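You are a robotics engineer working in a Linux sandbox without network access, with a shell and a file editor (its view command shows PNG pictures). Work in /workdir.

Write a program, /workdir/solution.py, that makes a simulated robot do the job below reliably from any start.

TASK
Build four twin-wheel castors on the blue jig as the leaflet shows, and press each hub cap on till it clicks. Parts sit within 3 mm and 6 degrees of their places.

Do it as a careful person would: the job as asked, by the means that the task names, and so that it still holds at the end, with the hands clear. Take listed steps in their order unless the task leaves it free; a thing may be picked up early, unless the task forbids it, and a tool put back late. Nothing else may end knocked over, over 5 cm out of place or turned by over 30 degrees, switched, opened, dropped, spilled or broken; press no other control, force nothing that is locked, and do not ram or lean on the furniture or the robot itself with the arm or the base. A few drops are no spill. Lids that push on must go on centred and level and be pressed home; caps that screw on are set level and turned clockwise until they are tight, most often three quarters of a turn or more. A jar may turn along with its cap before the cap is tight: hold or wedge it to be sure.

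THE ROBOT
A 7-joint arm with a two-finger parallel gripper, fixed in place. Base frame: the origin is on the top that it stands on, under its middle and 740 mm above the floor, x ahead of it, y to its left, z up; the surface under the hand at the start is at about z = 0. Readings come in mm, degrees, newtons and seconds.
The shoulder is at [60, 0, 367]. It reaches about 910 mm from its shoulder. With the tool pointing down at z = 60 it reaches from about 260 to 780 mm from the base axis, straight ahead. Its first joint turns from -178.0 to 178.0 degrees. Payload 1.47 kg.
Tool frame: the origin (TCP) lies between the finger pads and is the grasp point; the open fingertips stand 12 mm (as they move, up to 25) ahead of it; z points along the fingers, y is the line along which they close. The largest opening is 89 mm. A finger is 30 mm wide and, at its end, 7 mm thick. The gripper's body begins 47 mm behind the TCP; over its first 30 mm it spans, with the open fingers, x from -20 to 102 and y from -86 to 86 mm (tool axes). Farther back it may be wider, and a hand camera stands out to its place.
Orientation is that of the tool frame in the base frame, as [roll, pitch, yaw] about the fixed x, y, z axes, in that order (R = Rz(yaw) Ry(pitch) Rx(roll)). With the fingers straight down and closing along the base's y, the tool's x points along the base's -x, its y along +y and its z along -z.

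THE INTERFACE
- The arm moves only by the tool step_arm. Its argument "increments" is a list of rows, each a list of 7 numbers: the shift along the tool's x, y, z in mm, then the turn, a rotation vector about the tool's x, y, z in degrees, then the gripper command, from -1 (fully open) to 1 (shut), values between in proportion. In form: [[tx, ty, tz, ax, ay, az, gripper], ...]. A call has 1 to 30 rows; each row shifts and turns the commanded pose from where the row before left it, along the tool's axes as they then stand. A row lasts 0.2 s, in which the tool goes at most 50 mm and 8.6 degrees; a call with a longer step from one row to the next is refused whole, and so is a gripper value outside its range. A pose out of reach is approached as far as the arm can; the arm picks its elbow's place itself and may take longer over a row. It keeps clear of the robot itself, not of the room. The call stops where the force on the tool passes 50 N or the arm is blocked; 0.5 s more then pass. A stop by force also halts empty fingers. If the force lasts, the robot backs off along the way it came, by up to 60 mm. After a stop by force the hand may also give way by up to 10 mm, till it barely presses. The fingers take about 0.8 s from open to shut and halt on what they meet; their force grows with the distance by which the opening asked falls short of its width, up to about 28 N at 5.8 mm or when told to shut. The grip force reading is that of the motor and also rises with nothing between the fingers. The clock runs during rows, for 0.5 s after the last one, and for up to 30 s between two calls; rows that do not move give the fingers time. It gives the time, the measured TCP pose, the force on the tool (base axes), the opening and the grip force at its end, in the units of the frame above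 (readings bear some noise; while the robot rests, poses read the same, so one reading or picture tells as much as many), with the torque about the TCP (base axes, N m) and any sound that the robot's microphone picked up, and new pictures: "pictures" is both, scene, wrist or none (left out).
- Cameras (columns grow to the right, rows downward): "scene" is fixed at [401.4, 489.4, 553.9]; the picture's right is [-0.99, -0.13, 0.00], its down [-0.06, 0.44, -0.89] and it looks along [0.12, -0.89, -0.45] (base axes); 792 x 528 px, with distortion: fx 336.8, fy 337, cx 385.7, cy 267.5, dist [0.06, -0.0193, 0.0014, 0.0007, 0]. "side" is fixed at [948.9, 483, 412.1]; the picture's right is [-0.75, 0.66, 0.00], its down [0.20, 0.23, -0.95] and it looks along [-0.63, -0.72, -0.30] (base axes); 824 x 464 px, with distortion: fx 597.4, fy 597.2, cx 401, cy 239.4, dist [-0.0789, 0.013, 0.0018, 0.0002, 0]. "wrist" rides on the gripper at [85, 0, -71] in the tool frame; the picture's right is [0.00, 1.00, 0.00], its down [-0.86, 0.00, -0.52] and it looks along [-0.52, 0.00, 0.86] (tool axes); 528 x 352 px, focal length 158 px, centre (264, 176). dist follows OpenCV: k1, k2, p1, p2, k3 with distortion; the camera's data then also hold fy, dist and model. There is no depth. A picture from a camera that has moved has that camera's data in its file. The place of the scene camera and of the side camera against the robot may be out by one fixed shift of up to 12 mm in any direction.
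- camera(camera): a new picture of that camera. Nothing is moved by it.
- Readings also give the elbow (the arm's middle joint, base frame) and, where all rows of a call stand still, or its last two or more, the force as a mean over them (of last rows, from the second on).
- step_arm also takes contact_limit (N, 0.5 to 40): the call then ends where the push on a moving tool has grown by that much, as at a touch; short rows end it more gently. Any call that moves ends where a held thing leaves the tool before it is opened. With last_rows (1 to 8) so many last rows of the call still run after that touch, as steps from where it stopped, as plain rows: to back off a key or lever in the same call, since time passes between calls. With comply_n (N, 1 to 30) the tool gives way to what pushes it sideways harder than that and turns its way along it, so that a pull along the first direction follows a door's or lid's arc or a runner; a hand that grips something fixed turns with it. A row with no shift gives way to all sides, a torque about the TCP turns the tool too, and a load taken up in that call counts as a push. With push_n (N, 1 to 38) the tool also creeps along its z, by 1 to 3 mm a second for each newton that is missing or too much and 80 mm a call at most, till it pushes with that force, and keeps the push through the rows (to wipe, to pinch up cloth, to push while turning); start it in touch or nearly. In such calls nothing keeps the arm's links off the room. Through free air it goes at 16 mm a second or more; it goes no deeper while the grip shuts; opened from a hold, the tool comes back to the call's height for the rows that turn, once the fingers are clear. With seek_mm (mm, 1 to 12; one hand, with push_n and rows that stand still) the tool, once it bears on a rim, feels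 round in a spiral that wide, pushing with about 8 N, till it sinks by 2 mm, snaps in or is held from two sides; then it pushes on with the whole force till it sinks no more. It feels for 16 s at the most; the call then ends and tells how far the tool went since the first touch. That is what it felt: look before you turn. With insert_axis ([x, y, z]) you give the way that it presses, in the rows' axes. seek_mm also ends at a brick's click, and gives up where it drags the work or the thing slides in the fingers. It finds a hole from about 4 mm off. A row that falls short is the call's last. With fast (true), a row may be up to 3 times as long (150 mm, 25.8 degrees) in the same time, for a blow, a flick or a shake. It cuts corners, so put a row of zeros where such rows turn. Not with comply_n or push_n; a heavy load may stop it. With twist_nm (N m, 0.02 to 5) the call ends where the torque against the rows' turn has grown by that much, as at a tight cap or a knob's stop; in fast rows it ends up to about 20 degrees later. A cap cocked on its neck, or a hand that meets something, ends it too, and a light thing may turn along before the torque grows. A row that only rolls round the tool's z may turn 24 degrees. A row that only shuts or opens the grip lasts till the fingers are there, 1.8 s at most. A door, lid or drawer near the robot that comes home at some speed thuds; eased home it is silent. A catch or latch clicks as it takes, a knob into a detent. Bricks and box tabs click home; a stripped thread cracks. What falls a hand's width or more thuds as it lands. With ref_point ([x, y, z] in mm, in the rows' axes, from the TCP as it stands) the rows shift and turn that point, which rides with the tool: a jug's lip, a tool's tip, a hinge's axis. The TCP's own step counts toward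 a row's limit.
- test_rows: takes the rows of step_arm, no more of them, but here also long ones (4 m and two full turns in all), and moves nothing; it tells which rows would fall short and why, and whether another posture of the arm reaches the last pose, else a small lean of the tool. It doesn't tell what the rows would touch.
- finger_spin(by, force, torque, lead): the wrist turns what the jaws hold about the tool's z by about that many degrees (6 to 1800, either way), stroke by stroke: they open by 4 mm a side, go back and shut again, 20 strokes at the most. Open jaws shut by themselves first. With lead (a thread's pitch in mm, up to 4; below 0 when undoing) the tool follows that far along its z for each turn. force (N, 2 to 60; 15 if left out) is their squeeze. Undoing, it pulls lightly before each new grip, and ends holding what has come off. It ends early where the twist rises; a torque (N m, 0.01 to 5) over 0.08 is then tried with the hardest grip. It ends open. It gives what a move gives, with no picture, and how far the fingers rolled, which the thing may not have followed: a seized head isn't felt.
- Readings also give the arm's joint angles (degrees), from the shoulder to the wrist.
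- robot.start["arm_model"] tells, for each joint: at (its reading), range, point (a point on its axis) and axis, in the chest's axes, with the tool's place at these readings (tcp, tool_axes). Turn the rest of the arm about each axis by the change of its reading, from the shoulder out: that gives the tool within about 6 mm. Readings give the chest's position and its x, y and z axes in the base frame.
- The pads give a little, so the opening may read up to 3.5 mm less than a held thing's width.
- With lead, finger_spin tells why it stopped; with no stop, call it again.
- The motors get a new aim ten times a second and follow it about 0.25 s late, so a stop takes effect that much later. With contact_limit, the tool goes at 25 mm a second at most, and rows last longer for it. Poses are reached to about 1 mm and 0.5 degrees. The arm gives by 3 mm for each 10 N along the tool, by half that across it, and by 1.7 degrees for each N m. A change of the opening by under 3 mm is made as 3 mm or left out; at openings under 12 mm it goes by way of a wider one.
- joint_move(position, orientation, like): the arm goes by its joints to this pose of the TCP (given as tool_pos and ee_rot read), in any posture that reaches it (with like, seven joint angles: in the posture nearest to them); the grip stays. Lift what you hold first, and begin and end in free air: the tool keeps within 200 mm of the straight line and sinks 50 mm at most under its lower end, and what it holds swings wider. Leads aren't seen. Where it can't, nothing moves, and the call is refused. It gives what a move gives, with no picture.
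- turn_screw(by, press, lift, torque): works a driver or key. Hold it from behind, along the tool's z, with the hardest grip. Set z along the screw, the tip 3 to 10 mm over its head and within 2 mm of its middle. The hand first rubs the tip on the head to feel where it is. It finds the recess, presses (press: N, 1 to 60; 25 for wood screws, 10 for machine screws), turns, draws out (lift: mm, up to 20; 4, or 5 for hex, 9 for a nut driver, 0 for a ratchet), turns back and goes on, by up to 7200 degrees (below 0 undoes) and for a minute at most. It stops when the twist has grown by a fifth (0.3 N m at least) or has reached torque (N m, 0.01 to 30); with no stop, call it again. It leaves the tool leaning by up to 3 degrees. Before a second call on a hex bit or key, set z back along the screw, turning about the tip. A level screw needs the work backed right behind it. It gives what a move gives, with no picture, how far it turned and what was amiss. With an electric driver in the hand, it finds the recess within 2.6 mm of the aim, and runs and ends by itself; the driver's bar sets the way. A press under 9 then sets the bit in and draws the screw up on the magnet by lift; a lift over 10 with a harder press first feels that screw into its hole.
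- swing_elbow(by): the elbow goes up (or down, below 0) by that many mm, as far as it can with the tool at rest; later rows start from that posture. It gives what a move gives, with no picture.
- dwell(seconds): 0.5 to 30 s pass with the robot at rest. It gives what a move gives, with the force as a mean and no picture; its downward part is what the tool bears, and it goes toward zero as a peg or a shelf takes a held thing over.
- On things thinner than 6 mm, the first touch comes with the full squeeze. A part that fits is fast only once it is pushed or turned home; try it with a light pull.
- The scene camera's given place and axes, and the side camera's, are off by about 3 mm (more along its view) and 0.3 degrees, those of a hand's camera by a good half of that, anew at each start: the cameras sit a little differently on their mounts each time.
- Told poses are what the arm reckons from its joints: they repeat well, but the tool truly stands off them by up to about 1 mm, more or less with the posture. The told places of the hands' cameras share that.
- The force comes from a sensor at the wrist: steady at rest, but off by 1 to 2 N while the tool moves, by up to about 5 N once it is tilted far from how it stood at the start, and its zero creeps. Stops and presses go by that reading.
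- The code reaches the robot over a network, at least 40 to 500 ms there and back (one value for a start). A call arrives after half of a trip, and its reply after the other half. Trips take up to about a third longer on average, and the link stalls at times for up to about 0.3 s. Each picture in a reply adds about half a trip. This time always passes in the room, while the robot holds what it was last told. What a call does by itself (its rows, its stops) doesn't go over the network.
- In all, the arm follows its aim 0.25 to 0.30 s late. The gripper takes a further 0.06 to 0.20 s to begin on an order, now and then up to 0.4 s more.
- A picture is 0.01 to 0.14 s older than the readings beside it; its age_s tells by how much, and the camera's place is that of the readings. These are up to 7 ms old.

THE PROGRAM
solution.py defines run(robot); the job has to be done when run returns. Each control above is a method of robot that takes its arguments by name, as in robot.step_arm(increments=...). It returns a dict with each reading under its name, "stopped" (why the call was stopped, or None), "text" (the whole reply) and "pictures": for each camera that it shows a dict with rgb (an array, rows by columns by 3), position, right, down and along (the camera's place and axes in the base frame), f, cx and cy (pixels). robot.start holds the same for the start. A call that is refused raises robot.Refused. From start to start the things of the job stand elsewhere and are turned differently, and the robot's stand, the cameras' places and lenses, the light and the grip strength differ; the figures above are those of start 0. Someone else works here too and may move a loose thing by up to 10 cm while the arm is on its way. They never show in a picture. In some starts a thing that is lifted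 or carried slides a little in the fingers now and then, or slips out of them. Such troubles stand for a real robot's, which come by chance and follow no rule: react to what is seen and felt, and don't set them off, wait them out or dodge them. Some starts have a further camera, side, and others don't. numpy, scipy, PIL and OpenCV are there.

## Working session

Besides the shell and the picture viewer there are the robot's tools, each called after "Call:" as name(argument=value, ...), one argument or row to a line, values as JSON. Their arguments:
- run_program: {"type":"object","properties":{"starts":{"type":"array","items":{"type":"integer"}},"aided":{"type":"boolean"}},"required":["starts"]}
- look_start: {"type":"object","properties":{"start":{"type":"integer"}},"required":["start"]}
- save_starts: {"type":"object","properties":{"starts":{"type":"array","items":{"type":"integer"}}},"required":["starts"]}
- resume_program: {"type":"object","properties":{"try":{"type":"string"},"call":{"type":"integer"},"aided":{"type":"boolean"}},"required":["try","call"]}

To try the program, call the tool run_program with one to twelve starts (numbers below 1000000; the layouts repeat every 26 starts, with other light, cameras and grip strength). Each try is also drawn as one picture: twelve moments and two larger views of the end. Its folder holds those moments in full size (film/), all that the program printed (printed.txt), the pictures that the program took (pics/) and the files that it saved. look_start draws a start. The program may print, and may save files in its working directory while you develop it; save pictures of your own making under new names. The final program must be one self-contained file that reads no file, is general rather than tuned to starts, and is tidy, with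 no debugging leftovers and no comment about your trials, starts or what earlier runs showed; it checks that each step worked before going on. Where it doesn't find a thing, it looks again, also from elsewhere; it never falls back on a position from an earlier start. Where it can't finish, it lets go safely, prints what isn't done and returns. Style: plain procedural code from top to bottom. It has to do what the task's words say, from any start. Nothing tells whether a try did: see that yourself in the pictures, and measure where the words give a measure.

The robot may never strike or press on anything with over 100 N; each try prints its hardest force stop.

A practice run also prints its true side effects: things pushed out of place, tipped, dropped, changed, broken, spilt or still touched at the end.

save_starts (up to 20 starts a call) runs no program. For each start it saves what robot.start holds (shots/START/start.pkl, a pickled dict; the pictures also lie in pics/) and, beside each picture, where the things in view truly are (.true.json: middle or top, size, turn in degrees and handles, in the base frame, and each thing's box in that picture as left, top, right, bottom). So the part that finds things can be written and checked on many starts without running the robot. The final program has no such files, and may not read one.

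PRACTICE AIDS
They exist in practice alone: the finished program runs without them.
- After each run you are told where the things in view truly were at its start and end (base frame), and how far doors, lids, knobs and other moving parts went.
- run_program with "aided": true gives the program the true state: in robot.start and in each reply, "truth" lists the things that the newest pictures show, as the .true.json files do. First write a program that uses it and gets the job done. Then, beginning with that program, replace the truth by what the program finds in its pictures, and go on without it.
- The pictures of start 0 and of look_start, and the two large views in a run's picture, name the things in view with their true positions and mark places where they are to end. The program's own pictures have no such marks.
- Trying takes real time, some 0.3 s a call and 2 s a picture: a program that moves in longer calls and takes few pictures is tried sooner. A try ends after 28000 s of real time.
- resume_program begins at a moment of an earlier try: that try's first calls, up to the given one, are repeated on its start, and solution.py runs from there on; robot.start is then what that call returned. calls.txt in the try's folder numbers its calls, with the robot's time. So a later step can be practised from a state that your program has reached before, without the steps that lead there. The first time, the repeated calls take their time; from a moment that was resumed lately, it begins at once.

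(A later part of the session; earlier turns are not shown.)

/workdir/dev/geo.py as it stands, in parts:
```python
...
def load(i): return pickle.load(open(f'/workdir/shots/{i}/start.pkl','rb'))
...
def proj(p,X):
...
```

View /tmp/a.png

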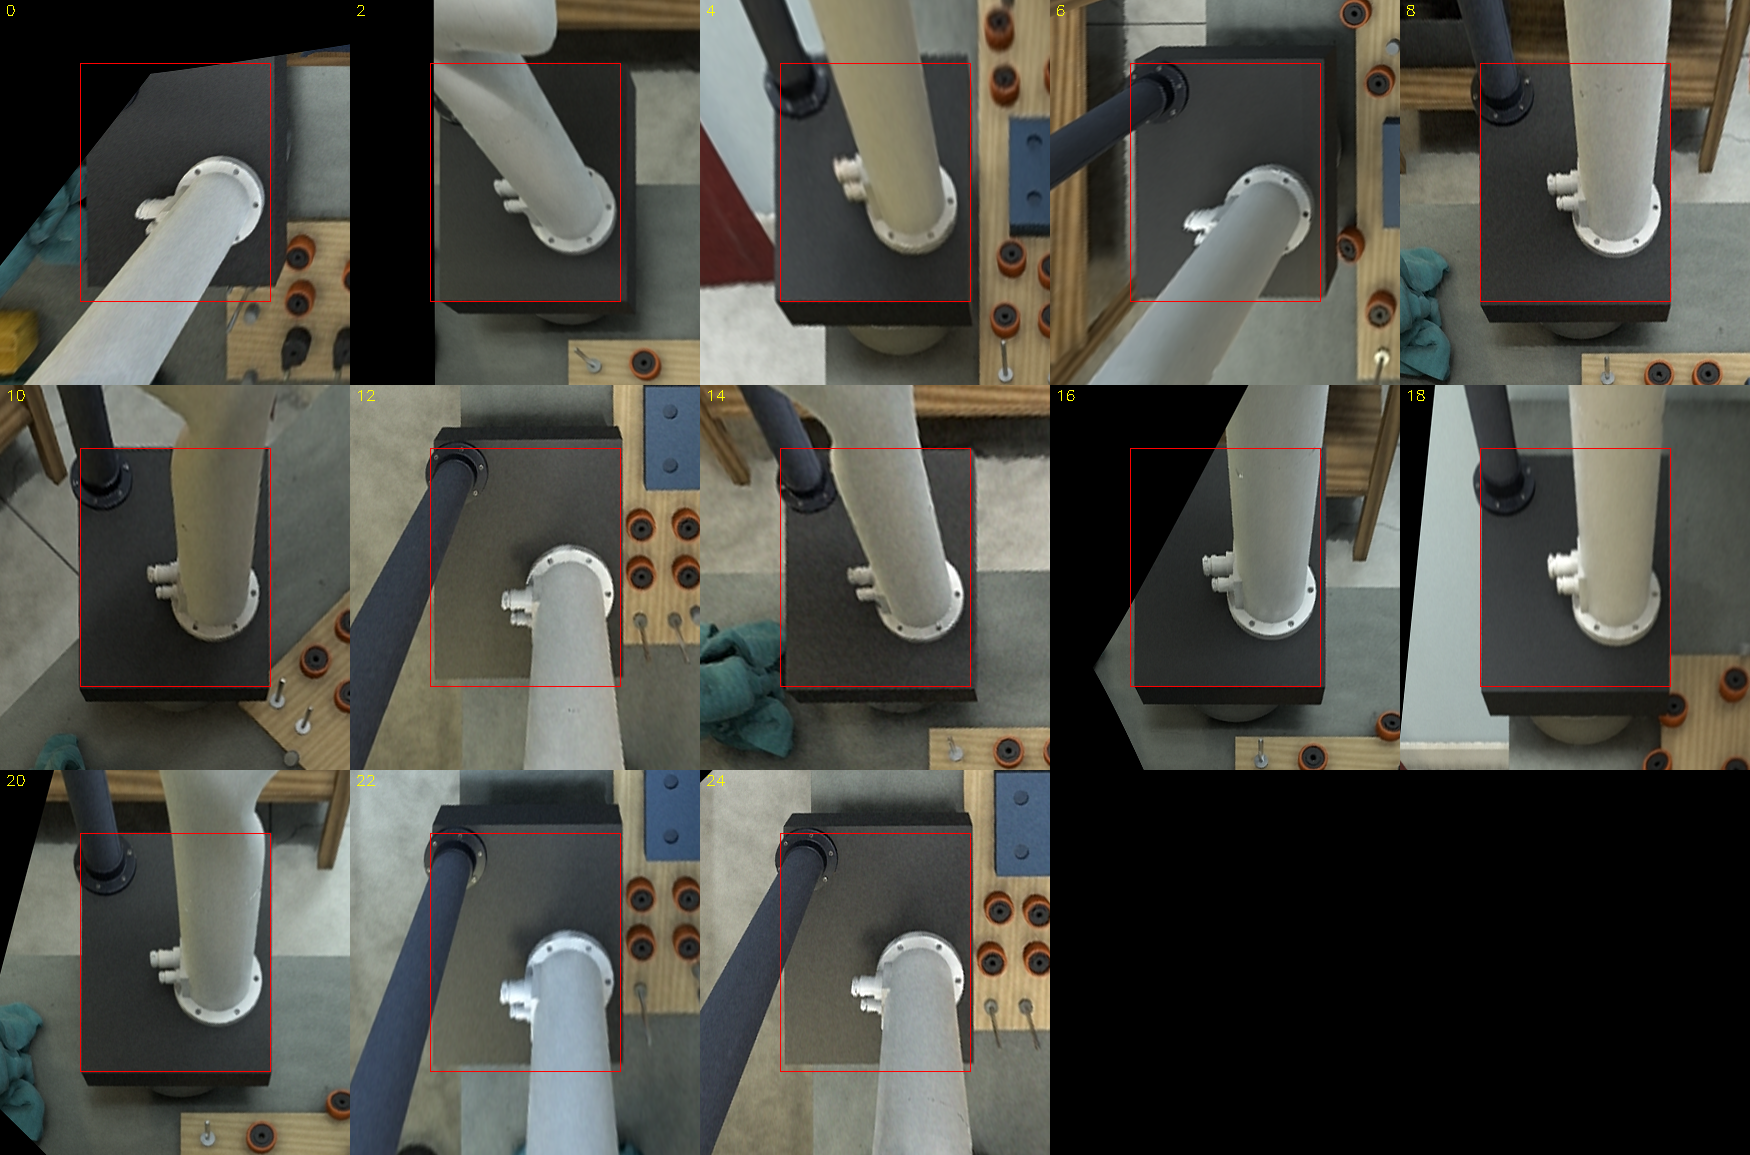

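```bash
cd /workdir/dev; cat > lib0.py <<'EOF'
import numpy as np, pickle
from scipy.spatial.transform import Rotation as Ro
PT=np.array([[60,0,367],[60,0,367],[60,0,660],[112.5,0,660],[35,0,1002.5],[35,0,1002.5],[-41,0,1099.5],[-41,0,1249.3]],float)
LO=np.array([-175,-116,-175,-3,-175,-95,-175.]);HI=np.array([175,118,175,181,175,178,175.])
def fk(q):
    q=np.radians(np.atleast_2d(q)); n=len(q)
    R=np.tile(np.eye(3),(n,1,1)); p=np.tile(PT[0],(n,1)); Ps=[];Rs=[];As=[]
    for j in range(7):
        c,s=np.cos(q[:,j]),np.sin(q[:,j]); M=np.zeros((n,3,3))
        if j%2==0: M[:,0,0]=c;M[:,0,1]=-s;M[:,1,0]=s;M[:,1,1]=c;M[:,2,2]=1
        else: M[:,0,0]=c;M[:,0,2]=s;M[:,2,0]=-s;M[:,2,2]=c;M[:,1,1]=1
        R=R@M; Ps.append(p);Rs.append(R);As.append(R[:,:,2 if j%2==0 else 1])
        p=p+R@(PT[j+1]-PT[j])
    return p,R*np.array([-1,-1,1]),np.stack(Ps,1),np.stack(As,1),np.stack(Rs,1)
def ik(p,R,q0,it=60):
    q=np.atleast_2d(q0).astype(float).copy()
    for _ in range(it):
        pp,RR,P,A,_=fk(q)
        e=np.c_[(p-pp)/300,Ro.from_matrix(R@RR.transpose(0,2,1)).as_rotvec()]
        J=np.concatenate([np.cross(A,pp[:,None]-P)/300,A],2).transpose(0,2,1)
        dq=(J.transpose(0,2,1)@np.linalg.solve(J@J.transpose(0,2,1)+1e-4*np.eye(6),e[...,None]))[...,0]
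        dq*=np.minimum(1,0.4/np.maximum(np.abs(dq).max(1,keepdims=True),1e-9))
        q=np.clip(q+np.degrees(dq),LO,HI)
    return q,np.linalg.norm(e,axis=1)<1e-3
def pose(r): return np.array(r['tool_pos'],float),Ro.from_euler('xyz',r['ee_rot'],degrees=True).as_matrix()
def hand(yaw,pitch=0):
    "camera side points along yaw; pitch>0 leans the fingers toward the camera side"
    return Ro.from_euler('z',yaw,degrees=True).as_matrix()@np.diag([1,-1,-1.])@Ro.from_euler('y',pitch,degrees=True).as_matrix()
def eul(R): return Ro.from_matrix(R).as_euler('xyz',degrees=True).tolist()
def rows(p0,R0,p1,R1,g,step=40,turn=8):
    v=Ro.from_matrix(R0.T@R1).as_rotvec(degrees=True); d=np.array(p1,float)-p0
    n=max(1,int(np.ceil(max(np.linalg.norm(d)/step,np.linalg.norm(v)/turn))))
    out=[];R=R0
    for k in range(n):
        out.append([*(R.T@d/n),*(v/n),g]); R=R@Ro.from_rotvec(v/n,degrees=True).as_matrix()
    return [[float(x) for x in r] for r in out]
class B:
    def __init__(s,robot): s.robot=robot; s.r=robot.start; s.g=-1; s.shots={}
    def go(s,p,R=None,g=None,step=40,turn=8,**k):
        if g is not None: s.g=g
        p0,R0=pose(s.r); rs=rows(p0,R0,p,R0 if R is None else R,s.g,step,turn)
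        for i in range(0,len(rs),30): s.r=s.robot.step_arm(increments=rs[i:i+30],**k)
        return s.r
    def grip(s,gap):
        s.g=float(np.clip(1-2*gap/88.8,-1,1)); s.r=s.robot.step_arm(increments=[[0,0,0,0,0,0,s.g]]*3); return s.r
    def shot(s,name,cam='wrist'):
        r=s.robot.camera(camera=cam); s.shots[name]=dict(r['pictures'][cam],pose=pose(s.r),q=s.r['joint angles'],gap=s.r['finger_gap']); return s.shots[name]
    def say(s,t=''):
        r=s.r; print(t,'t',r['time'],r['tool_pos'],r['ee_rot'],'F',r['force'],'gap',r['finger_gap'],r['finger_force'],'q',r['joint angles'],'stop',r['stopped'],{k:v for k,v in r.items() if k not in ('time','tool_pos','ee_rot','force','finger_gap','finger_force','joint angles','stopped','text','pictures','elbow','chest position','chest axes','wrist_torque','truth','arm_model')})
    def dump(s): pickle.dump(s.shots,open('shots.pkl','wb'))
EOF
cat > /workdir/solution.py <<'EOF'
import sys,os
sys.path.insert(0,'/workdir/dev')
from lib0 import *
def run(robot):
    b=B(robot); print(os.getcwd(), [m for m in dir(robot) if not m.startswith('_')])
    b.go([280,250,250],hand(180)); b.say(); print(b.r['text'])
    b.go([330,170,150],hand(180)); b.shot('jigA')
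    b.go([330,170,90],hand(180)); b.shot('jigB')
    # leaflet
    b.go([380,170,200],hand(180))
    b.go([400,50,170],hand(180,-10)); b.shot('leaf0')
    b.go([420,20,110],hand(180,-10)); b.shot('leaf1')
    b.go([440,170,170],hand(180,-10)); b.shot('leaf2')
    b.go([350,325,150],hand(180)); b.go([385,324,60]); b.shot('body'); b.say()
    b.go([300,324,60]); b.shot('wheel'); b.go([300,324,150])
    b.go([300,522,150]); b.go([270,522,60]); b.shot('pin'); b.go([270,522,150])
    b.go([390,530,150]); b.go([390,530,50]); b.shot('cap'); b.grip(50); b.shot('cap50'); b.grip(24);b.shot('cap24'); b.grip(0); b.shot('cap0'); b.say(); b.go([390,530,200],g=-1)
    b.go([330,100,200],hand(180)); b.say()
    for p in ([265,15,35],[225,15,35],[185,15,35],[157,45,35]):
        p0,R0=pose(b.r)
        for yaw,pitch in ((180,0),(180,30),(90,0),(0,0)):
            R=hand(yaw,pitch); up=np.array(p)+[60,0,120]
            r=robot.test_rows(increments=rows(p0,R0,up,R,-1,400,200)+rows(up,R,p,R,-1,400,200))
            print(p,yaw,pitch,r['text'], [k for k in r])
    b.dump()
EOF
```

```text
(no output)
```

Call:
run_program(
  starts=[3],
)

```text
start 3: the program ran to its end; ended at 38 s after 49 calls; force stops 0; side effects: none; picture: runs/004_start3/film.png
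truly, at the start (base frame, mm): axle pin middle [144.0, 501.0, 39.0], turned -24.0 degrees; orange wheel middle [166.0, 313.0, 17.0], turned 150.0 degrees; orange wheel middle [276.0, 325.0, 17.0], turned -36.0 degrees; castor body middle [362.0, 324.0, 18.0], turned -90.0 degrees; axle pin middle [185.0, -155.0, 39.0], turned -90.0 degrees; orange wheel middle [191.0, 29.0, 17.0], turned -144.0 degrees; orange wheel middle [265.0, 15.0, 17.0], turned -90.0 degrees; castor body middle [362.0, 14.0, 18.0], turned -90.0 degrees; axle pin middle [245.0, 522.0, 39.0], turned -145.0 degrees; orange wheel middle [135.0, 430.0, 15.0], turned -7.0 degrees; orange wheel middle [234.0, 449.0, 17.0], turned 145.0 degrees; castor body middle [334.0, 421.0, 18.0], turned -171.0 degrees; axle pin middle [245.0, -155.0, 39.0], turned -90.0 degrees; orange wheel middle [185.0, -67.0, 17.0], turned -90.0 degrees; orange wheel middle [265.0, -67.0, 17.0], turned -90.0 degrees; castor body middle [362.0, -74.0, 18.0], turned -90.0 degrees
truly, at the end (base frame, mm): axle pin middle [144.0, 501.0, 39.0], turned -24.0 degrees; orange wheel middle [166.0, 313.0, 17.0], turned 150.0 degrees; orange wheel middle [276.0, 325.0, 17.0], turned -36.0 degrees; castor body middle [362.0, 324.0, 18.0], turned -90.0 degrees; axle pin middle [185.0, -155.0, 39.0], turned -90.0 degrees; orange wheel middle [191.0, 29.0, 17.0], turned -144.0 degrees; orange wheel middle [265.0, 15.0, 17.0], turned -90.0 degrees; castor body middle [362.0, 14.0, 18.0], turned -90.0 degrees; axle pin middle [245.0, 522.0, 39.0], turned -145.0 degrees; orange wheel middle [135.0, 430.0, 15.0], turned -7.0 degrees; orange wheel middle [234.0, 449.0, 17.0], turned 145.0 degrees; castor body middle [334.0, 421.0,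 18.0], turned -171.0 degrees; axle pin middle [245.0, -155.0, 39.0], turned -90.0 degrees; orange wheel middle [185.0, -67.0, 17.0], turned -90.0 degrees; orange wheel middle [265.0, -67.0, 17.0], turned -90.0 degrees; castor body middle [362.0, -74.0, 18.0], turned -90.0 degrees
, 'text', 'would fall short', 'pictures']
[225, 15, 35] 180 30 every row is in reach ['stopped', 'text', 'every row is in reach', 'pictures']
[225, 15, 35] 90 0 every row is in reach ['stopped', 'text', 'every row is in reach', 'pictures']
[225, 15, 35] 0 0 every row is in reach ['stopped', 'text', 'every row is in reach', 'pictures']
[185, 15, 35] 180 0 would fall short: row 2 (row 2: the arm would meet the robot's body; short by 127.0 mm and 0.0 degrees; no clear posture reaches the last pose from here) ['stopped', 'text', 'would fall short', 'pictures']
[185, 15, 35] 180 30 would fall short: row 2 (row 2: the arm would meet the robot's body; short by 14.0 mm and 0.0 degrees; no clear posture reaches the last pose from here; it does with the tool turned by [-9.0, 11.0, 5.0] degrees about the base axes) ['stopped', 'text', 'would fall short', 'pictures']
[185, 15, 35] 90 0 would fall short: row 2 (row 2: joint 4 at its end (1 is at the shoulder); short by 109.0 mm and 0.0 degrees; no clear posture reaches the last pose from here) ['stopped', 'text', 'would fall short', 'pictures']
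[185, 15, 35] 0 0 would fall short: row 2 (row 2: joint 4 at its end (1 is at the shoulder); short by 109.0 mm and 0.0 degrees; no clear posture reaches the last pose from here; it does with the tool turned by [-11.0, 11.0, 0.0] degrees about the base axes) ['stopped', 'text', 'would fall short', 'pictures']
[157, 45, 35] 180 0 would fall short: row 1, 2 (row 1: joint 4 at its end (1 is at the shoulder); short by 7.0 mm and 0.0 degrees; no clear posture reaches the last pose from here) ['stopped', 'text', 'would fall short', 'pictures']
[157, 45, 35] 180 30 would fall short: row 2 (row 2: joint 7 at its end (1 is at the shoulder); short by 55.0 mm and 0.0 degrees; no clear posture reaches the last pose from here; it does with the tool turned by [-9.0, 11.0, 5.0] degrees about the base axes) ['stopped', 'text', 'would fall short', 'pictures']
[157, 45, 35] 90 0 would fall short: row 2 (row 2: joint 2, 4 at its end (1 is at the shoulder); short by 136.0 mm and 1.0 degrees; no clear posture reaches the last pose from here) ['stopped', 'text', 'would fall short', 'pictures']
[157, 45, 35] 0 0 would fall short: row 2 (row 2: joint 2, 4 at its end (1 is at the shoulder); short by 136.0 mm and 0.0 degrees; no clear posture reaches the last pose from here; it does with the tool turned by [-21.0, 21.0, 0.0] degrees about the base axes) ['stopped', 'text', 'would fall short', 'pictures']
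```

```bash
cd /workdir/runs/004_start3; ls . pics | head -50; head -c 3500 printed.txt; head -8 calls.txt; cd /workdir/dev; cat > tile.py <<'EOF'
import sys,pickle,numpy as np,cv2
def tile(ims,names,cols,scale=1.0,out='/tmp/a.png'):
    ims=[cv2.resize(np.ascontiguousarray(i),None,fx=scale,fy=scale,interpolation=cv2.INTER_CUBIC) for i in ims]
    h=max(i.shape[0] for i in ims);w=max(i.shape[1] for i in ims)
    o=np.zeros((h*((len(ims)+cols-1)//cols),w*cols,3),np.uint8)
    for k,(i,n) in enumerate(zip(ims,names)):
        cv2.putText(i,str(n),(4,14),0,.5,(255,255,0),1); o[k//cols*h:k//cols*h+i.shape[0],k%cols*w:k%cols*w+i.shape[1]]=i
    cv2.imwrite(out,o[...,::-1])
if __name__=='__main__':
    s=pickle.load(open(sys.argv[1],'rb')); ns=sys.argv[4:] or list(s)
    tile([s[n]['rgb'] for n in ns],ns,int(sys.argv[2]),float(sys.argv[3]))
EOF
python3 tile.py ../runs/004_start3/shots.pkl 3 1.1
```

```text
.:
calls.txt
film
film.png
pics
printed.txt
shots.pkl
solution.py

pics:
000_scene.json
000_scene.png
000_side.json
000_side.png
000_wrist.json
000_wrist.png
003_wrist.json
003_wrist.png
005_wrist.json
005_wrist.png
009_wrist.json
009_wrist.png
011_wrist.json
011_wrist.png
013_wrist.json
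013_wrist.png
017_wrist.json
017_wrist.png
019_wrist.json
019_wrist.png
024_wrist.json
024_wrist.png
029_wrist.json
029_wrist.png
031_wrist.json
031_wrist.png
033_wrist.json
033_wrist.png
036_wrist.json
036_wrist.png
/workdir/runs/004_start3 ['Refused', 'start']
 t 1.2 [280.3, 249.9, 250.0] [180.0, -0.1, 180.0] F [0.3, 0.5, 0.2] gap 88.9 0.2 q [44.6, -20.6, 4.0, 150.9, 1.9, 49.8, -132.9] stop None {"joints allow a turn about the tool's z of": [330.0, -50.0]}
time: 1.2
tool_pos: [280.3, 249.9, 250.0]
ee_rot: [180.0, -0.1, 180.0]
force: [0.3, 0.5, 0.2]
wrist_torque: [-0.08, 0.04, 0.0]
finger_gap: 88.9
finger_force: 0.2
joint angles: [44.6, -20.6, 4.0, 150.9, 1.9, 49.8, -132.9]
elbow: [19.0, -36.3, 660.0]
joints allow a turn about the tool's z of: [330.0, -50.0]
chest position: [0.0, -0.0, 367.1]
chest axes: [[1.0, 0.0, 0.0], [0.0, 1.0, 0.0], [0.0, 0.0, 1.0]]
 t 15.0 [384.9, 324.8, 60.1] [180.0, 0.1, 179.8] F [-0.1, 0.3, 0.0] gap 88.9 0.0 q [33.1, 29.5, 10.5, 129.7, -14.1, 21.7, -124.6] stop None {"joints allow a turn about the tool's z of": [350.0, -80.0]}
 t 30.6 [390.4, 530.1, 50.9] [-180.0, 0.1, 179.8] F [0.1, 0.3, -0.2] gap 0.0 22.3 q [48.8, 53.3, 11.6, 86.0, -14.1, 42.0, -113.5] stop None {'mean force': [0.03, 0.37, -0.24], "joints allow a turn about the tool's z of": [330.0, -80.0]}
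 t 36.0 [330.0, 99.8, 200.6] [-180.0, 0.2, 179.9] F [0.1, 0.5, -0.4] gap 88.9 0.0 q [21.1, -24.0, -0.8, 163.3, -0.7, 40.5, -159.0] stop None {"joints allow a turn about the tool's z of": [240.0, -60.0]}
[265, 15, 35] 180 0 every row is in reach ['stopped', 'text', 'every row is in reach', 'pictures']
[265, 15, 35] 180 30 every row is in reach ['stopped', 'text', 'every row is in reach', 'pictures']
[265, 15, 35] 90 0 every row is in reach ['stopped', 'text', 'every row is in reach', 'pictures']
[265, 15, 35] 0 0 every row is in reach ['stopped', 'text', 'every row is in reach', 'pictures']
[225, 15, 35] 180 0 would fall short: row 2 (row 2: the arm would meet the robot's body; short by 46.0 mm and 0.0 degrees; no clear posture reaches the last pose from here; it does with the tool turned by [0.0, 15.0, 0.0] degrees about the base axes) ['stopped', 'text', 'would fall short', 'pictures']
[225, 15, 35] 180 30 every row is in reach ['stopped', 'text', 'every row is in reach', 'pictures']
[225, 15, 35] 90 0 every row is in reach ['stopped', 'text', 'every row is in reach', 'pictures']
[225, 15, 35] 0 0 every row is in reach ['stopped', 'text', 'every row is in reach', 'pictures']
[185, 15, 35] 180 0 would fall short: row 2 (row 2: the arm would meet the robot's body; short by 127.0 mm and 0.0 degrees; no clear posture reaches the last pose from here) ['stopped', 'text', 'would fall short', 'pictures']
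[185, 15, 35] 180 30 would fall short: row 2 (row 2: the arm would meet the robot's body; short by 14.0 mm and 0.0 degrees; no clear posture reaches the last pose from here; it does with the tool turned by [-9.0, 11.0, 5.0] degrees about the base axes) ['stopped', 'text', 'would fall short', 'pictures']
[185, 15, 35] 90 0 would fall short: row 2 (row 2: joint 4 at its end (1 is at the shoulder); short by 109.0 mm and 0.0 degrees; no clear posture reaches the last pose from here) ['stopped', 'text', 'would fall short', 'pictures']
[185, 15, 35] 0 0 would fall short: row 2 (row 2: joint 4 at its end (1 is at the shoulder); short by 109.0 mm and 0.0 degrees; no clear posture reaches the last pose from here; it does with the tool turned by [-11.0, 11.0, 0.0] degrees about the base axes) ['stopped', 'text', 'would fall short', 'pictures']
[157, 45, 35] 180 0 would fall short: row 1, 2 (row 1: joint 4 at its end (1 is at the shoulder); short by 7.0 mm and 0.0 degrees; no clear po1 1.2 s step_arm
2 2.8 s step_arm
3 3.1 s camera
4 4.2 s step_arm
5 4.3 s camera
6 5.8 s step_arm
7 7.2 s step_arm
8 7.3 s camera
```

View /tmp/a.png

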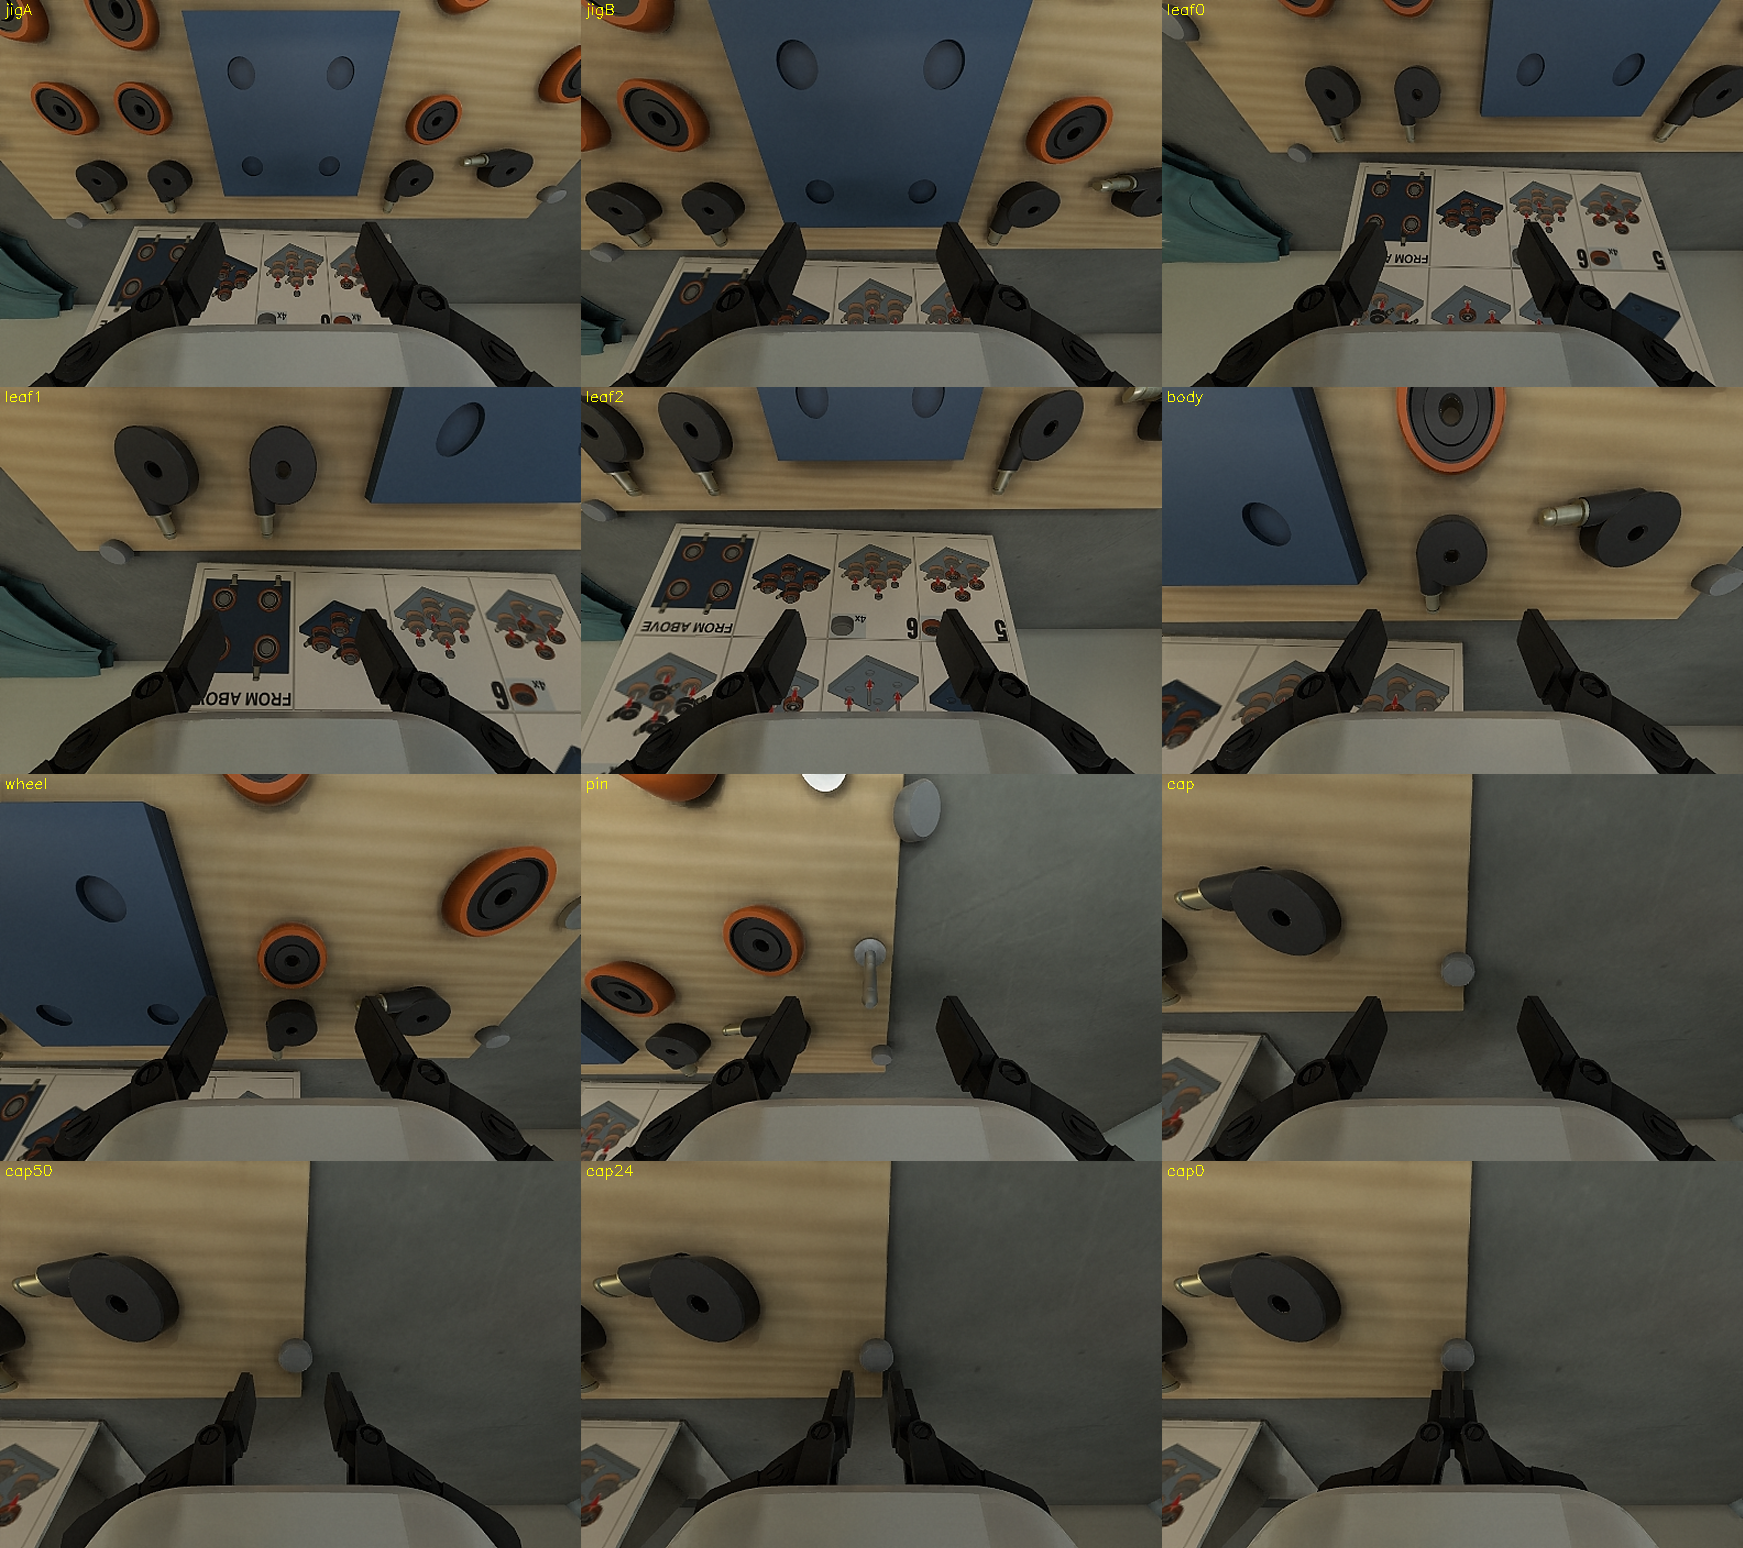

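```bash
cd /workdir/dev; python3 -c "
from geo import *
from tile import tile
from scipy.optimize import least_squares
s=pickle.load(open('../runs/004_start3/shots.pkl','rb'))
st=load(3)['pictures']
# leaflet corners in start 3 (scene, side)
def tri(obs):
    return least_squares(lambda X:np.concatenate([proj(p,X)-uv for p,uv in obs]),[400,100,100]).x
print(tri([(st['scene'],[1358-792,898-528]),(st['side'],[1346-824,853-464]),(s['leaf2'],[(677-581)/1.1,(524-387)/1.1])]))
print(tri([(st['scene'],[1381-792,760-528]),(s['leaf2'],[(995-581)/1.1,(533-387)/1.1]),(s['leaf0'],[(1640-1162)/1.1,172/1.1])]))
print(tri([(st['scene'],[1556-792,872-528]),(st['side'],[1523-824,713-464])]))
print(tri([(st['scene'],[1527-792,692-528]),(st['side'],[1551-824,610-464])]))
ims=[]
for n in ('leaf1','leaf2'):
    u,v=np.meshgrid(np.arange(360,-10,-.4),np.arange(150,-10,-.4))
    X=np.stack([441+v*0.574,u,v*0.819+2],-1); uv=proj(s[n],X).astype(np.float32)
    ims.append(cv2.remap(s[n]['rgb'],uv[...,0],uv[...,1],cv2.INTER_CUBIC))
p=load(1)['pictures']['wrist']; ims.append(cv2.resize(p['rgb'][100:200,110:230],None,fx=4,fy=4,interpolation=cv2.INTER_CUBIC))
tile([cv2.convertScaleAbs(i,alpha=1.5) for i in ims],['a','b','c'],1,1.3)
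"
```

```text
[439.35778049 -84.29253443   3.35200424]
[ 4.53866703e+02  3.38457125e+02 -9.77711095e-02]
[591.89757121 -83.51998676 248.85155953]
[611.41459326 343.8726457  248.60820666]
```

View /tmp/a.png

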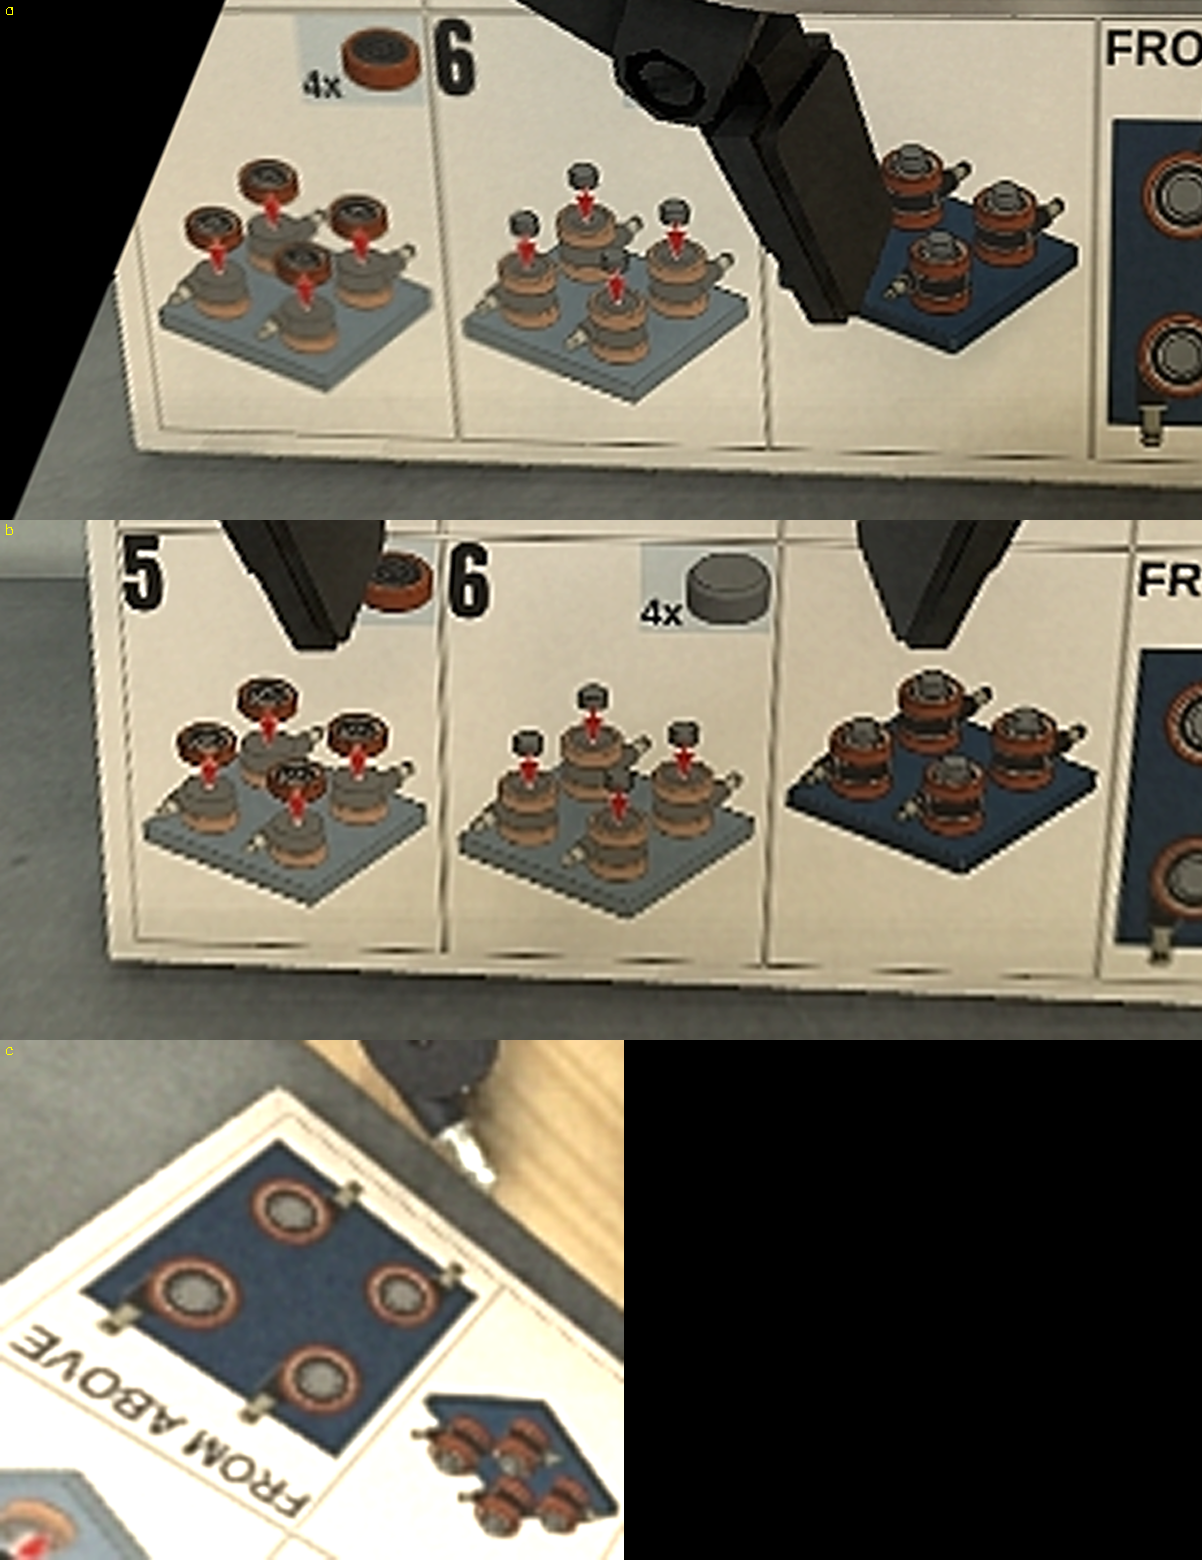

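```bash
cd /workdir/dev; cat > /workdir/solution.py <<'EOF'
import sys,os
sys.path.insert(0,'/workdir/dev')
from lib0 import *
def run(robot):
    b=B(robot); sc=robot.start['pictures']['scene']; print(sc['position'],sc['along'])
    a=np.array(sc['along']); az=np.degrees(np.arctan2(a[1],a[0])); h=a[:2]/np.linalg.norm(a[:2])
    p=np.r_[sc['position'][:2]+330*h,sc['position'][2]-200]
    b.go(p,hand(180)); b.say()
    for k,y in enumerate((az+270,az+225,az+180,az+135,az+90,az+45,az)):
        b.go(p,hand(y)); b.shot(f'h{k}','scene'); b.say()
        if k==2:
            for g in (55,25,0): b.grip(g); b.shot(f'g{g}','scene')
            b.grip(88.8)
    b.dump()
EOF
```

```text
(no output)
```

Call:
run_program(
  starts=[5],
)

```text
start 5: the program ran to its end; ended at 23 s after 22 calls; force stops 0; side effects: none; picture: runs/005_start5/film.png
truly, at the start (base frame, mm): axle pin middle [152.0, 486.0, 39.0], turned 101.0 degrees; orange wheel middle [147.0, 330.0, 17.0], turned 99.0 degrees; orange wheel middle [275.0, 334.0, 17.0], turned 174.0 degrees; castor body middle [362.0, 324.0, 18.0], turned -90.0 degrees; axle pin middle [185.0, -155.0, 39.0], turned -90.0 degrees; orange wheel middle [157.0, 45.0, 17.0], turned 180.0 degrees; orange wheel middle [265.0, 15.0, 17.0], turned -90.0 degrees; castor body middle [362.0, 14.0, 18.0], turned -90.0 degrees; axle pin middle [251.0, 584.0, 8.0], turned 171.0 degrees; orange wheel middle [129.0, 402.0, 14.0], turned -94.0 degrees; orange wheel middle [265.0, 407.0, 17.0], turned -90.0 degrees; castor body middle [384.0, 409.0, 18.0], turned 142.0 degrees; axle pin middle [245.0, -155.0, 39.0], turned -90.0 degrees; orange wheel middle [185.0, -67.0, 17.0], turned -90.0 degrees; orange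 wheel middle [265.0, -67.0, 17.0], turned -90.0 degrees; castor body middle [362.0, -74.0, 18.0], turned -90.0 degrees
truly, at the end (base frame, mm): axle pin middle [152.0, 486.0, 39.0], turned 101.0 degrees; orange wheel middle [147.0, 330.0, 17.0], turned 99.0 degrees; orange wheel middle [275.0, 334.0, 17.0], turned 174.0 degrees; castor body middle [362.0, 324.0, 18.0], turned -90.0 degrees; axle pin middle [185.0, -155.0, 39.0], turned -90.0 degrees; orange wheel middle [157.0, 45.0, 17.0], turned 180.0 degrees; orange wheel middle [265.0, 15.0, 17.0], turned -90.0 degrees; castor body middle [362.0, 14.0, 18.0], turned -90.0 degrees; axle pin middle [251.0, 584.0, 8.0], turned 171.0 degrees; orange wheel middle [129.0, 402.0, 14.0], turned -94.0 degrees; orange wheel middle [265.0, 407.0, 17.0], turned -90.0 degrees; castor body middle [384.0, 409.0, 18.0], turned 142.0 degrees; axle pin middle [245.0, -155.0, 39.0], turned -90.0 degrees; orange wheel middle [185.0, -67.0, 17.0], turned -90.0 degrees; orange wheel middle [265.0, -67.0, 17.0], turned -90.0 degrees; castor body middle [362.0, -74.0, 18.0], turned -90.0 degrees
[396.6 643.3 549.9] [-0.2884 -0.5563 -0.7794]
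 t 1.5 [244.9, 350.1, 350.3] [-180.0, 0.0, -180.0] F [-0.1, 0.0, -0.2] gap 88.8 0.0 q [63.2, -14.9, -1.0, 128.6, -0.3, 66.3, -117.6] stop None {"joints allow a turn about the tool's z of": [300.0, -60.0]}
 t 3.0 [244.8, 350.4, 349.4] [-179.9, 0.0, 152.7] F [0.3, 0.1, 0.2] gap 88.8 0.2 q [59.7, -14.8, 2.2, 128.6, 0.6, 66.3, -91.0] stop None {"joints allow a turn about the tool's z of": [290.0, -90.0]}
 t 5.0 [244.7, 350.7, 350.8] [180.0, 0.1, 107.6] F [0.1, 0.1, 0.0] gap 88.8 0.0 q [54.0, -15.0, 7.6, 128.4, 2.0, 66.5, -47.1] stop None {"joints allow a turn about the tool's z of": [230.0, -130.0]}
 t 6.9 [244.9, 349.7, 349.0] [-179.9, -0.3, 62.5] F [0.1, 0.1, -0.2] gap 88.8 0.0 q [48.1, -15.6, 12.8, 129.1, 3.9, 65.9, -3.7] stop None {"joints allow a turn about the tool's z of": [200.0, -180.0]}
 t 16.6 [244.8, 350.6, 349.9] [180.0, 0.0, 17.3] F [0.0, 0.1, -0.1] gap 88.8 0.0 q [44.9, -15.4, 15.8, 128.5, 4.5, 66.4, 41.0] stop None {"joints allow a turn about the tool's z of": [140.0, -220.0]}
 t 18.6 [244.5, 350.8, 350.0] [180.0, 0.0, -27.3] F [0.0, 0.1, 0.1] gap 88.8 0.0 q [38.8, -16.0, 21.4, 128.4, 6.3, 66.7, 84.2] stop None {"joints allow a turn about the tool's z of": [110.0, -270.0]}
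 t 20.6 [245.0, 350.3, 349.9] [180.0, 0.0, -72.6] F [0.0, 0.1, 0.1] gap 88.4 0.0 q [32.2, -16.9, 27.2, 128.5, 8.3, 66.8, 127.7] stop None {"joints allow a turn about the tool's z of": [50.0, -310.0]}
 t 22.5 [244.7, 350.2, 350.4] [-180.0, 0.0, -117.5] F [-0.1, -0.3, -0.1] gap 88.8 0.0 q [27.7, -17.7, 31.2, 128.4, 9.8, 67.2, 171.3] stop None {"joints allow a turn about the tool's z of": [20.0, -360.0]}
```

```bash
cd /workdir/dev; python3 -c "
from geo import *
from tile import tile
s=pickle.load(open('../runs/005_start5/shots.pkl','rb'))
ims=[];ns=[]
for n,ax in (('h0',0),('h4',0),('h2',1),('h6',1),('g55',1),('g25',1)):
    p,R=s[n]['pose']; sc=1.8
    a,z=np.meshgrid(np.arange(-130,150,1/sc),np.arange(-300,40,1/sc))
    X=p+a[...,None]*R[:,ax]+z[...,None]*R[:,2]; uv=proj(s[n],X).astype(np.float32)
    im=cv2.convertScaleAbs(cv2.remap(s[n]['rgb'],uv[...,0],uv[...,1],cv2.INTER_CUBIC),alpha=1.3,beta=15)
    for v in range(-120,150,20):
        u=int((v+130)*sc); im[:,u]=im[:,u]*.7+np.array([0,255,0])*.3; cv2.putText(im,str(v),(u-8,im.shape[0]-4),0,.33,(255,0,0))
    for v in range(-280,40,20):
        u=int((v+300)*sc); im[u]=im[u]*.7+np.array([0,255,0])*.3; cv2.putText(im,str(v),(0,u),0,.33,(255,0,0))
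    ims.append(im);ns.append(n+str(np.round((s[n]['position']-p)@R)))
tile(ims,ns,3,1)
"
```

```text
(no output)
```

View /tmp/a.png

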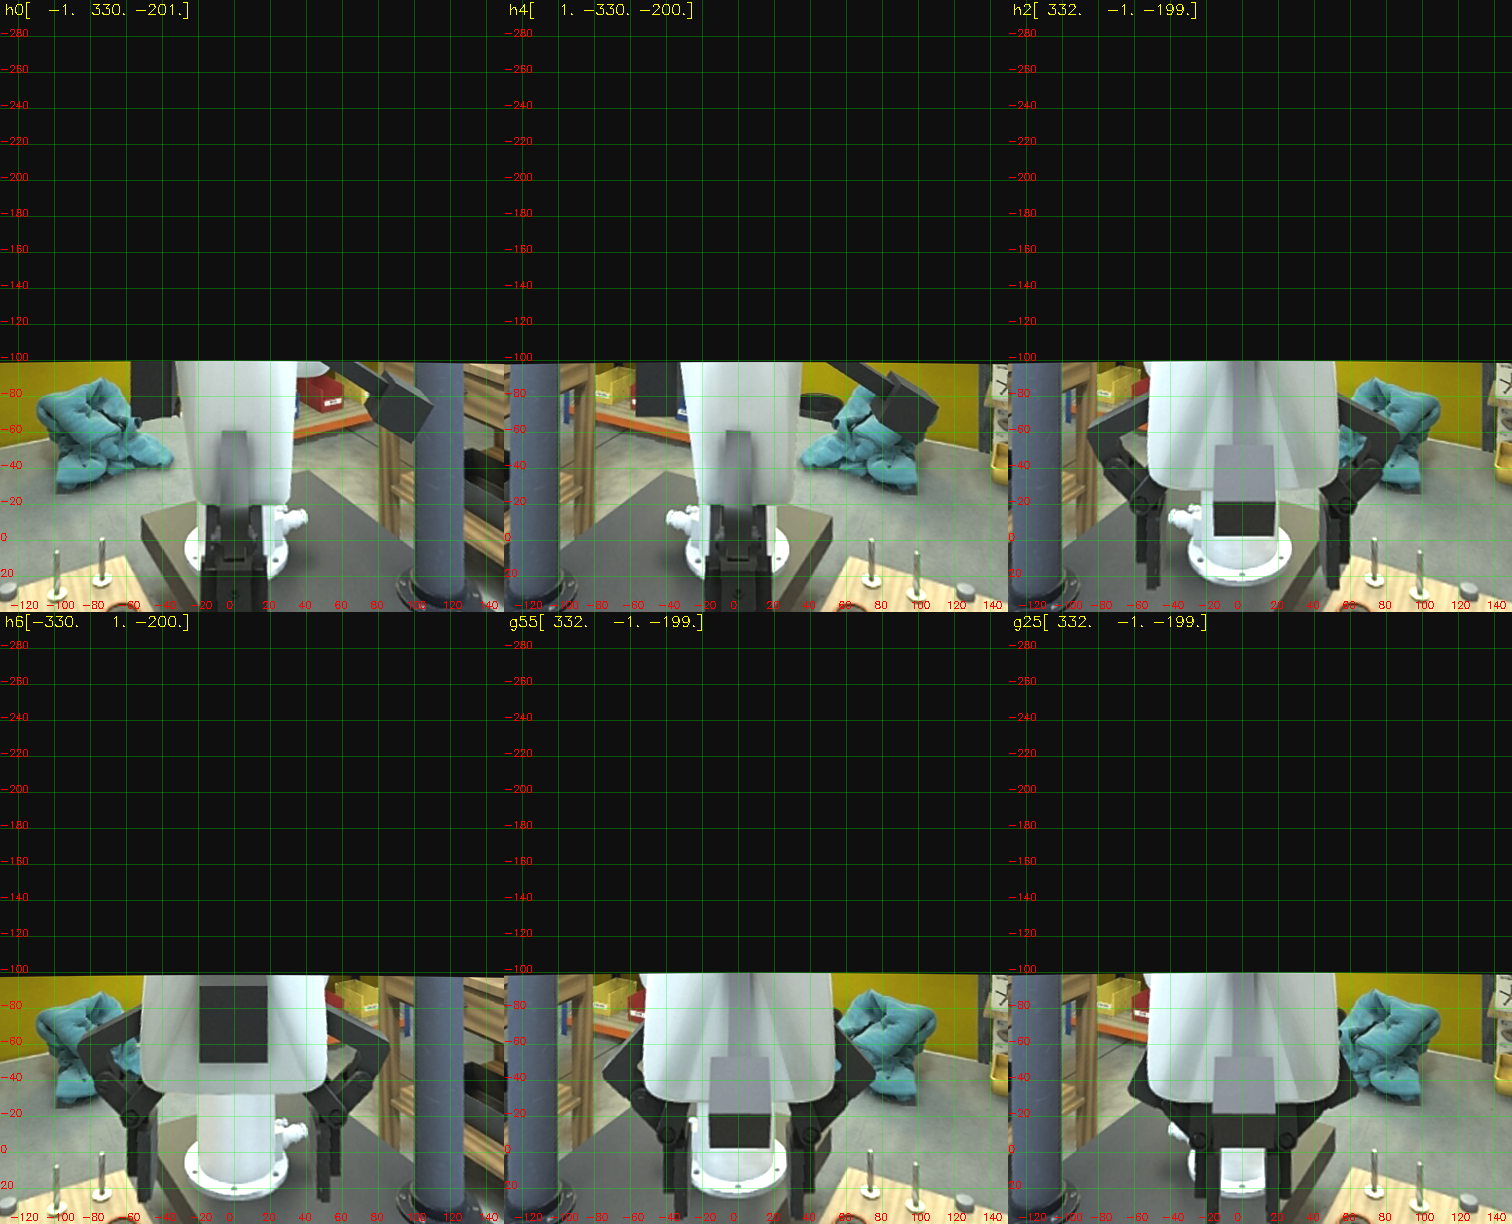

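```bash
cd /workdir/dev; cat > /workdir/solution.py <<'EOF'
import sys,os
sys.path.insert(0,'/workdir/dev')
from lib0 import *
def run(robot):
    b=B(robot); sc=robot.start['pictures']['side']
    p=np.array([330,-250,190.]); d=p-sc['position']; az=np.degrees(np.arctan2(d[1],d[0]))
    b.go([380,100,300],hand(180)); b.go([350,-250,300],hand(90)); 
    for k,y in enumerate((az,az-90,az-180)):
        b.go(p,hand(y)); b.shot(f'h{k}','side')
        if k==0:
            for g in (55,25): b.grip(g); b.shot(f'g{g}','side')
            b.grip(88.8)
    b.go([350,-100,200],hand(0)); b.grip(62)
    rng=np.random.default_rng(0)
    for P,yaw in (([185,15,75],0),([185,15,75],60),([170,30,75],0)):
        R=hand(yaw); q,ok=ik(np.array(P,float),R,rng.uniform(LO,HI,(300,7)),100); q=q[ok]
        W=fk(q)[2][:,5]; psi=np.degrees(np.arctan2(W[:,1]-P[1],W[:,0]-P[0])); E=fk(q)[2][:,3]
        k=(np.abs(psi)<100)&(E[:,2]>450)&(q[:,3]<178); q=q[k]; psi=psi[k]
        print(P,yaw,len(q))
        for i in np.argsort(psi)[::max(1,len(q)//6)]:
            try:
                b.r=robot.joint_move(position=P,orientation=eul(R),like=q[i].tolist()); print('ok',round(psi[i]),q[i].round(),'->',b.r['joint angles'],b.r['tool_pos'],b.r['stopped'],b.r['time'])
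                b.shot(f'p{len(b.shots)}','side')
            except robot.Refused as e: print('no',round(psi[i]),q[i].round(),e)
    b.dump()
EOF
```

```text
(no output)
```

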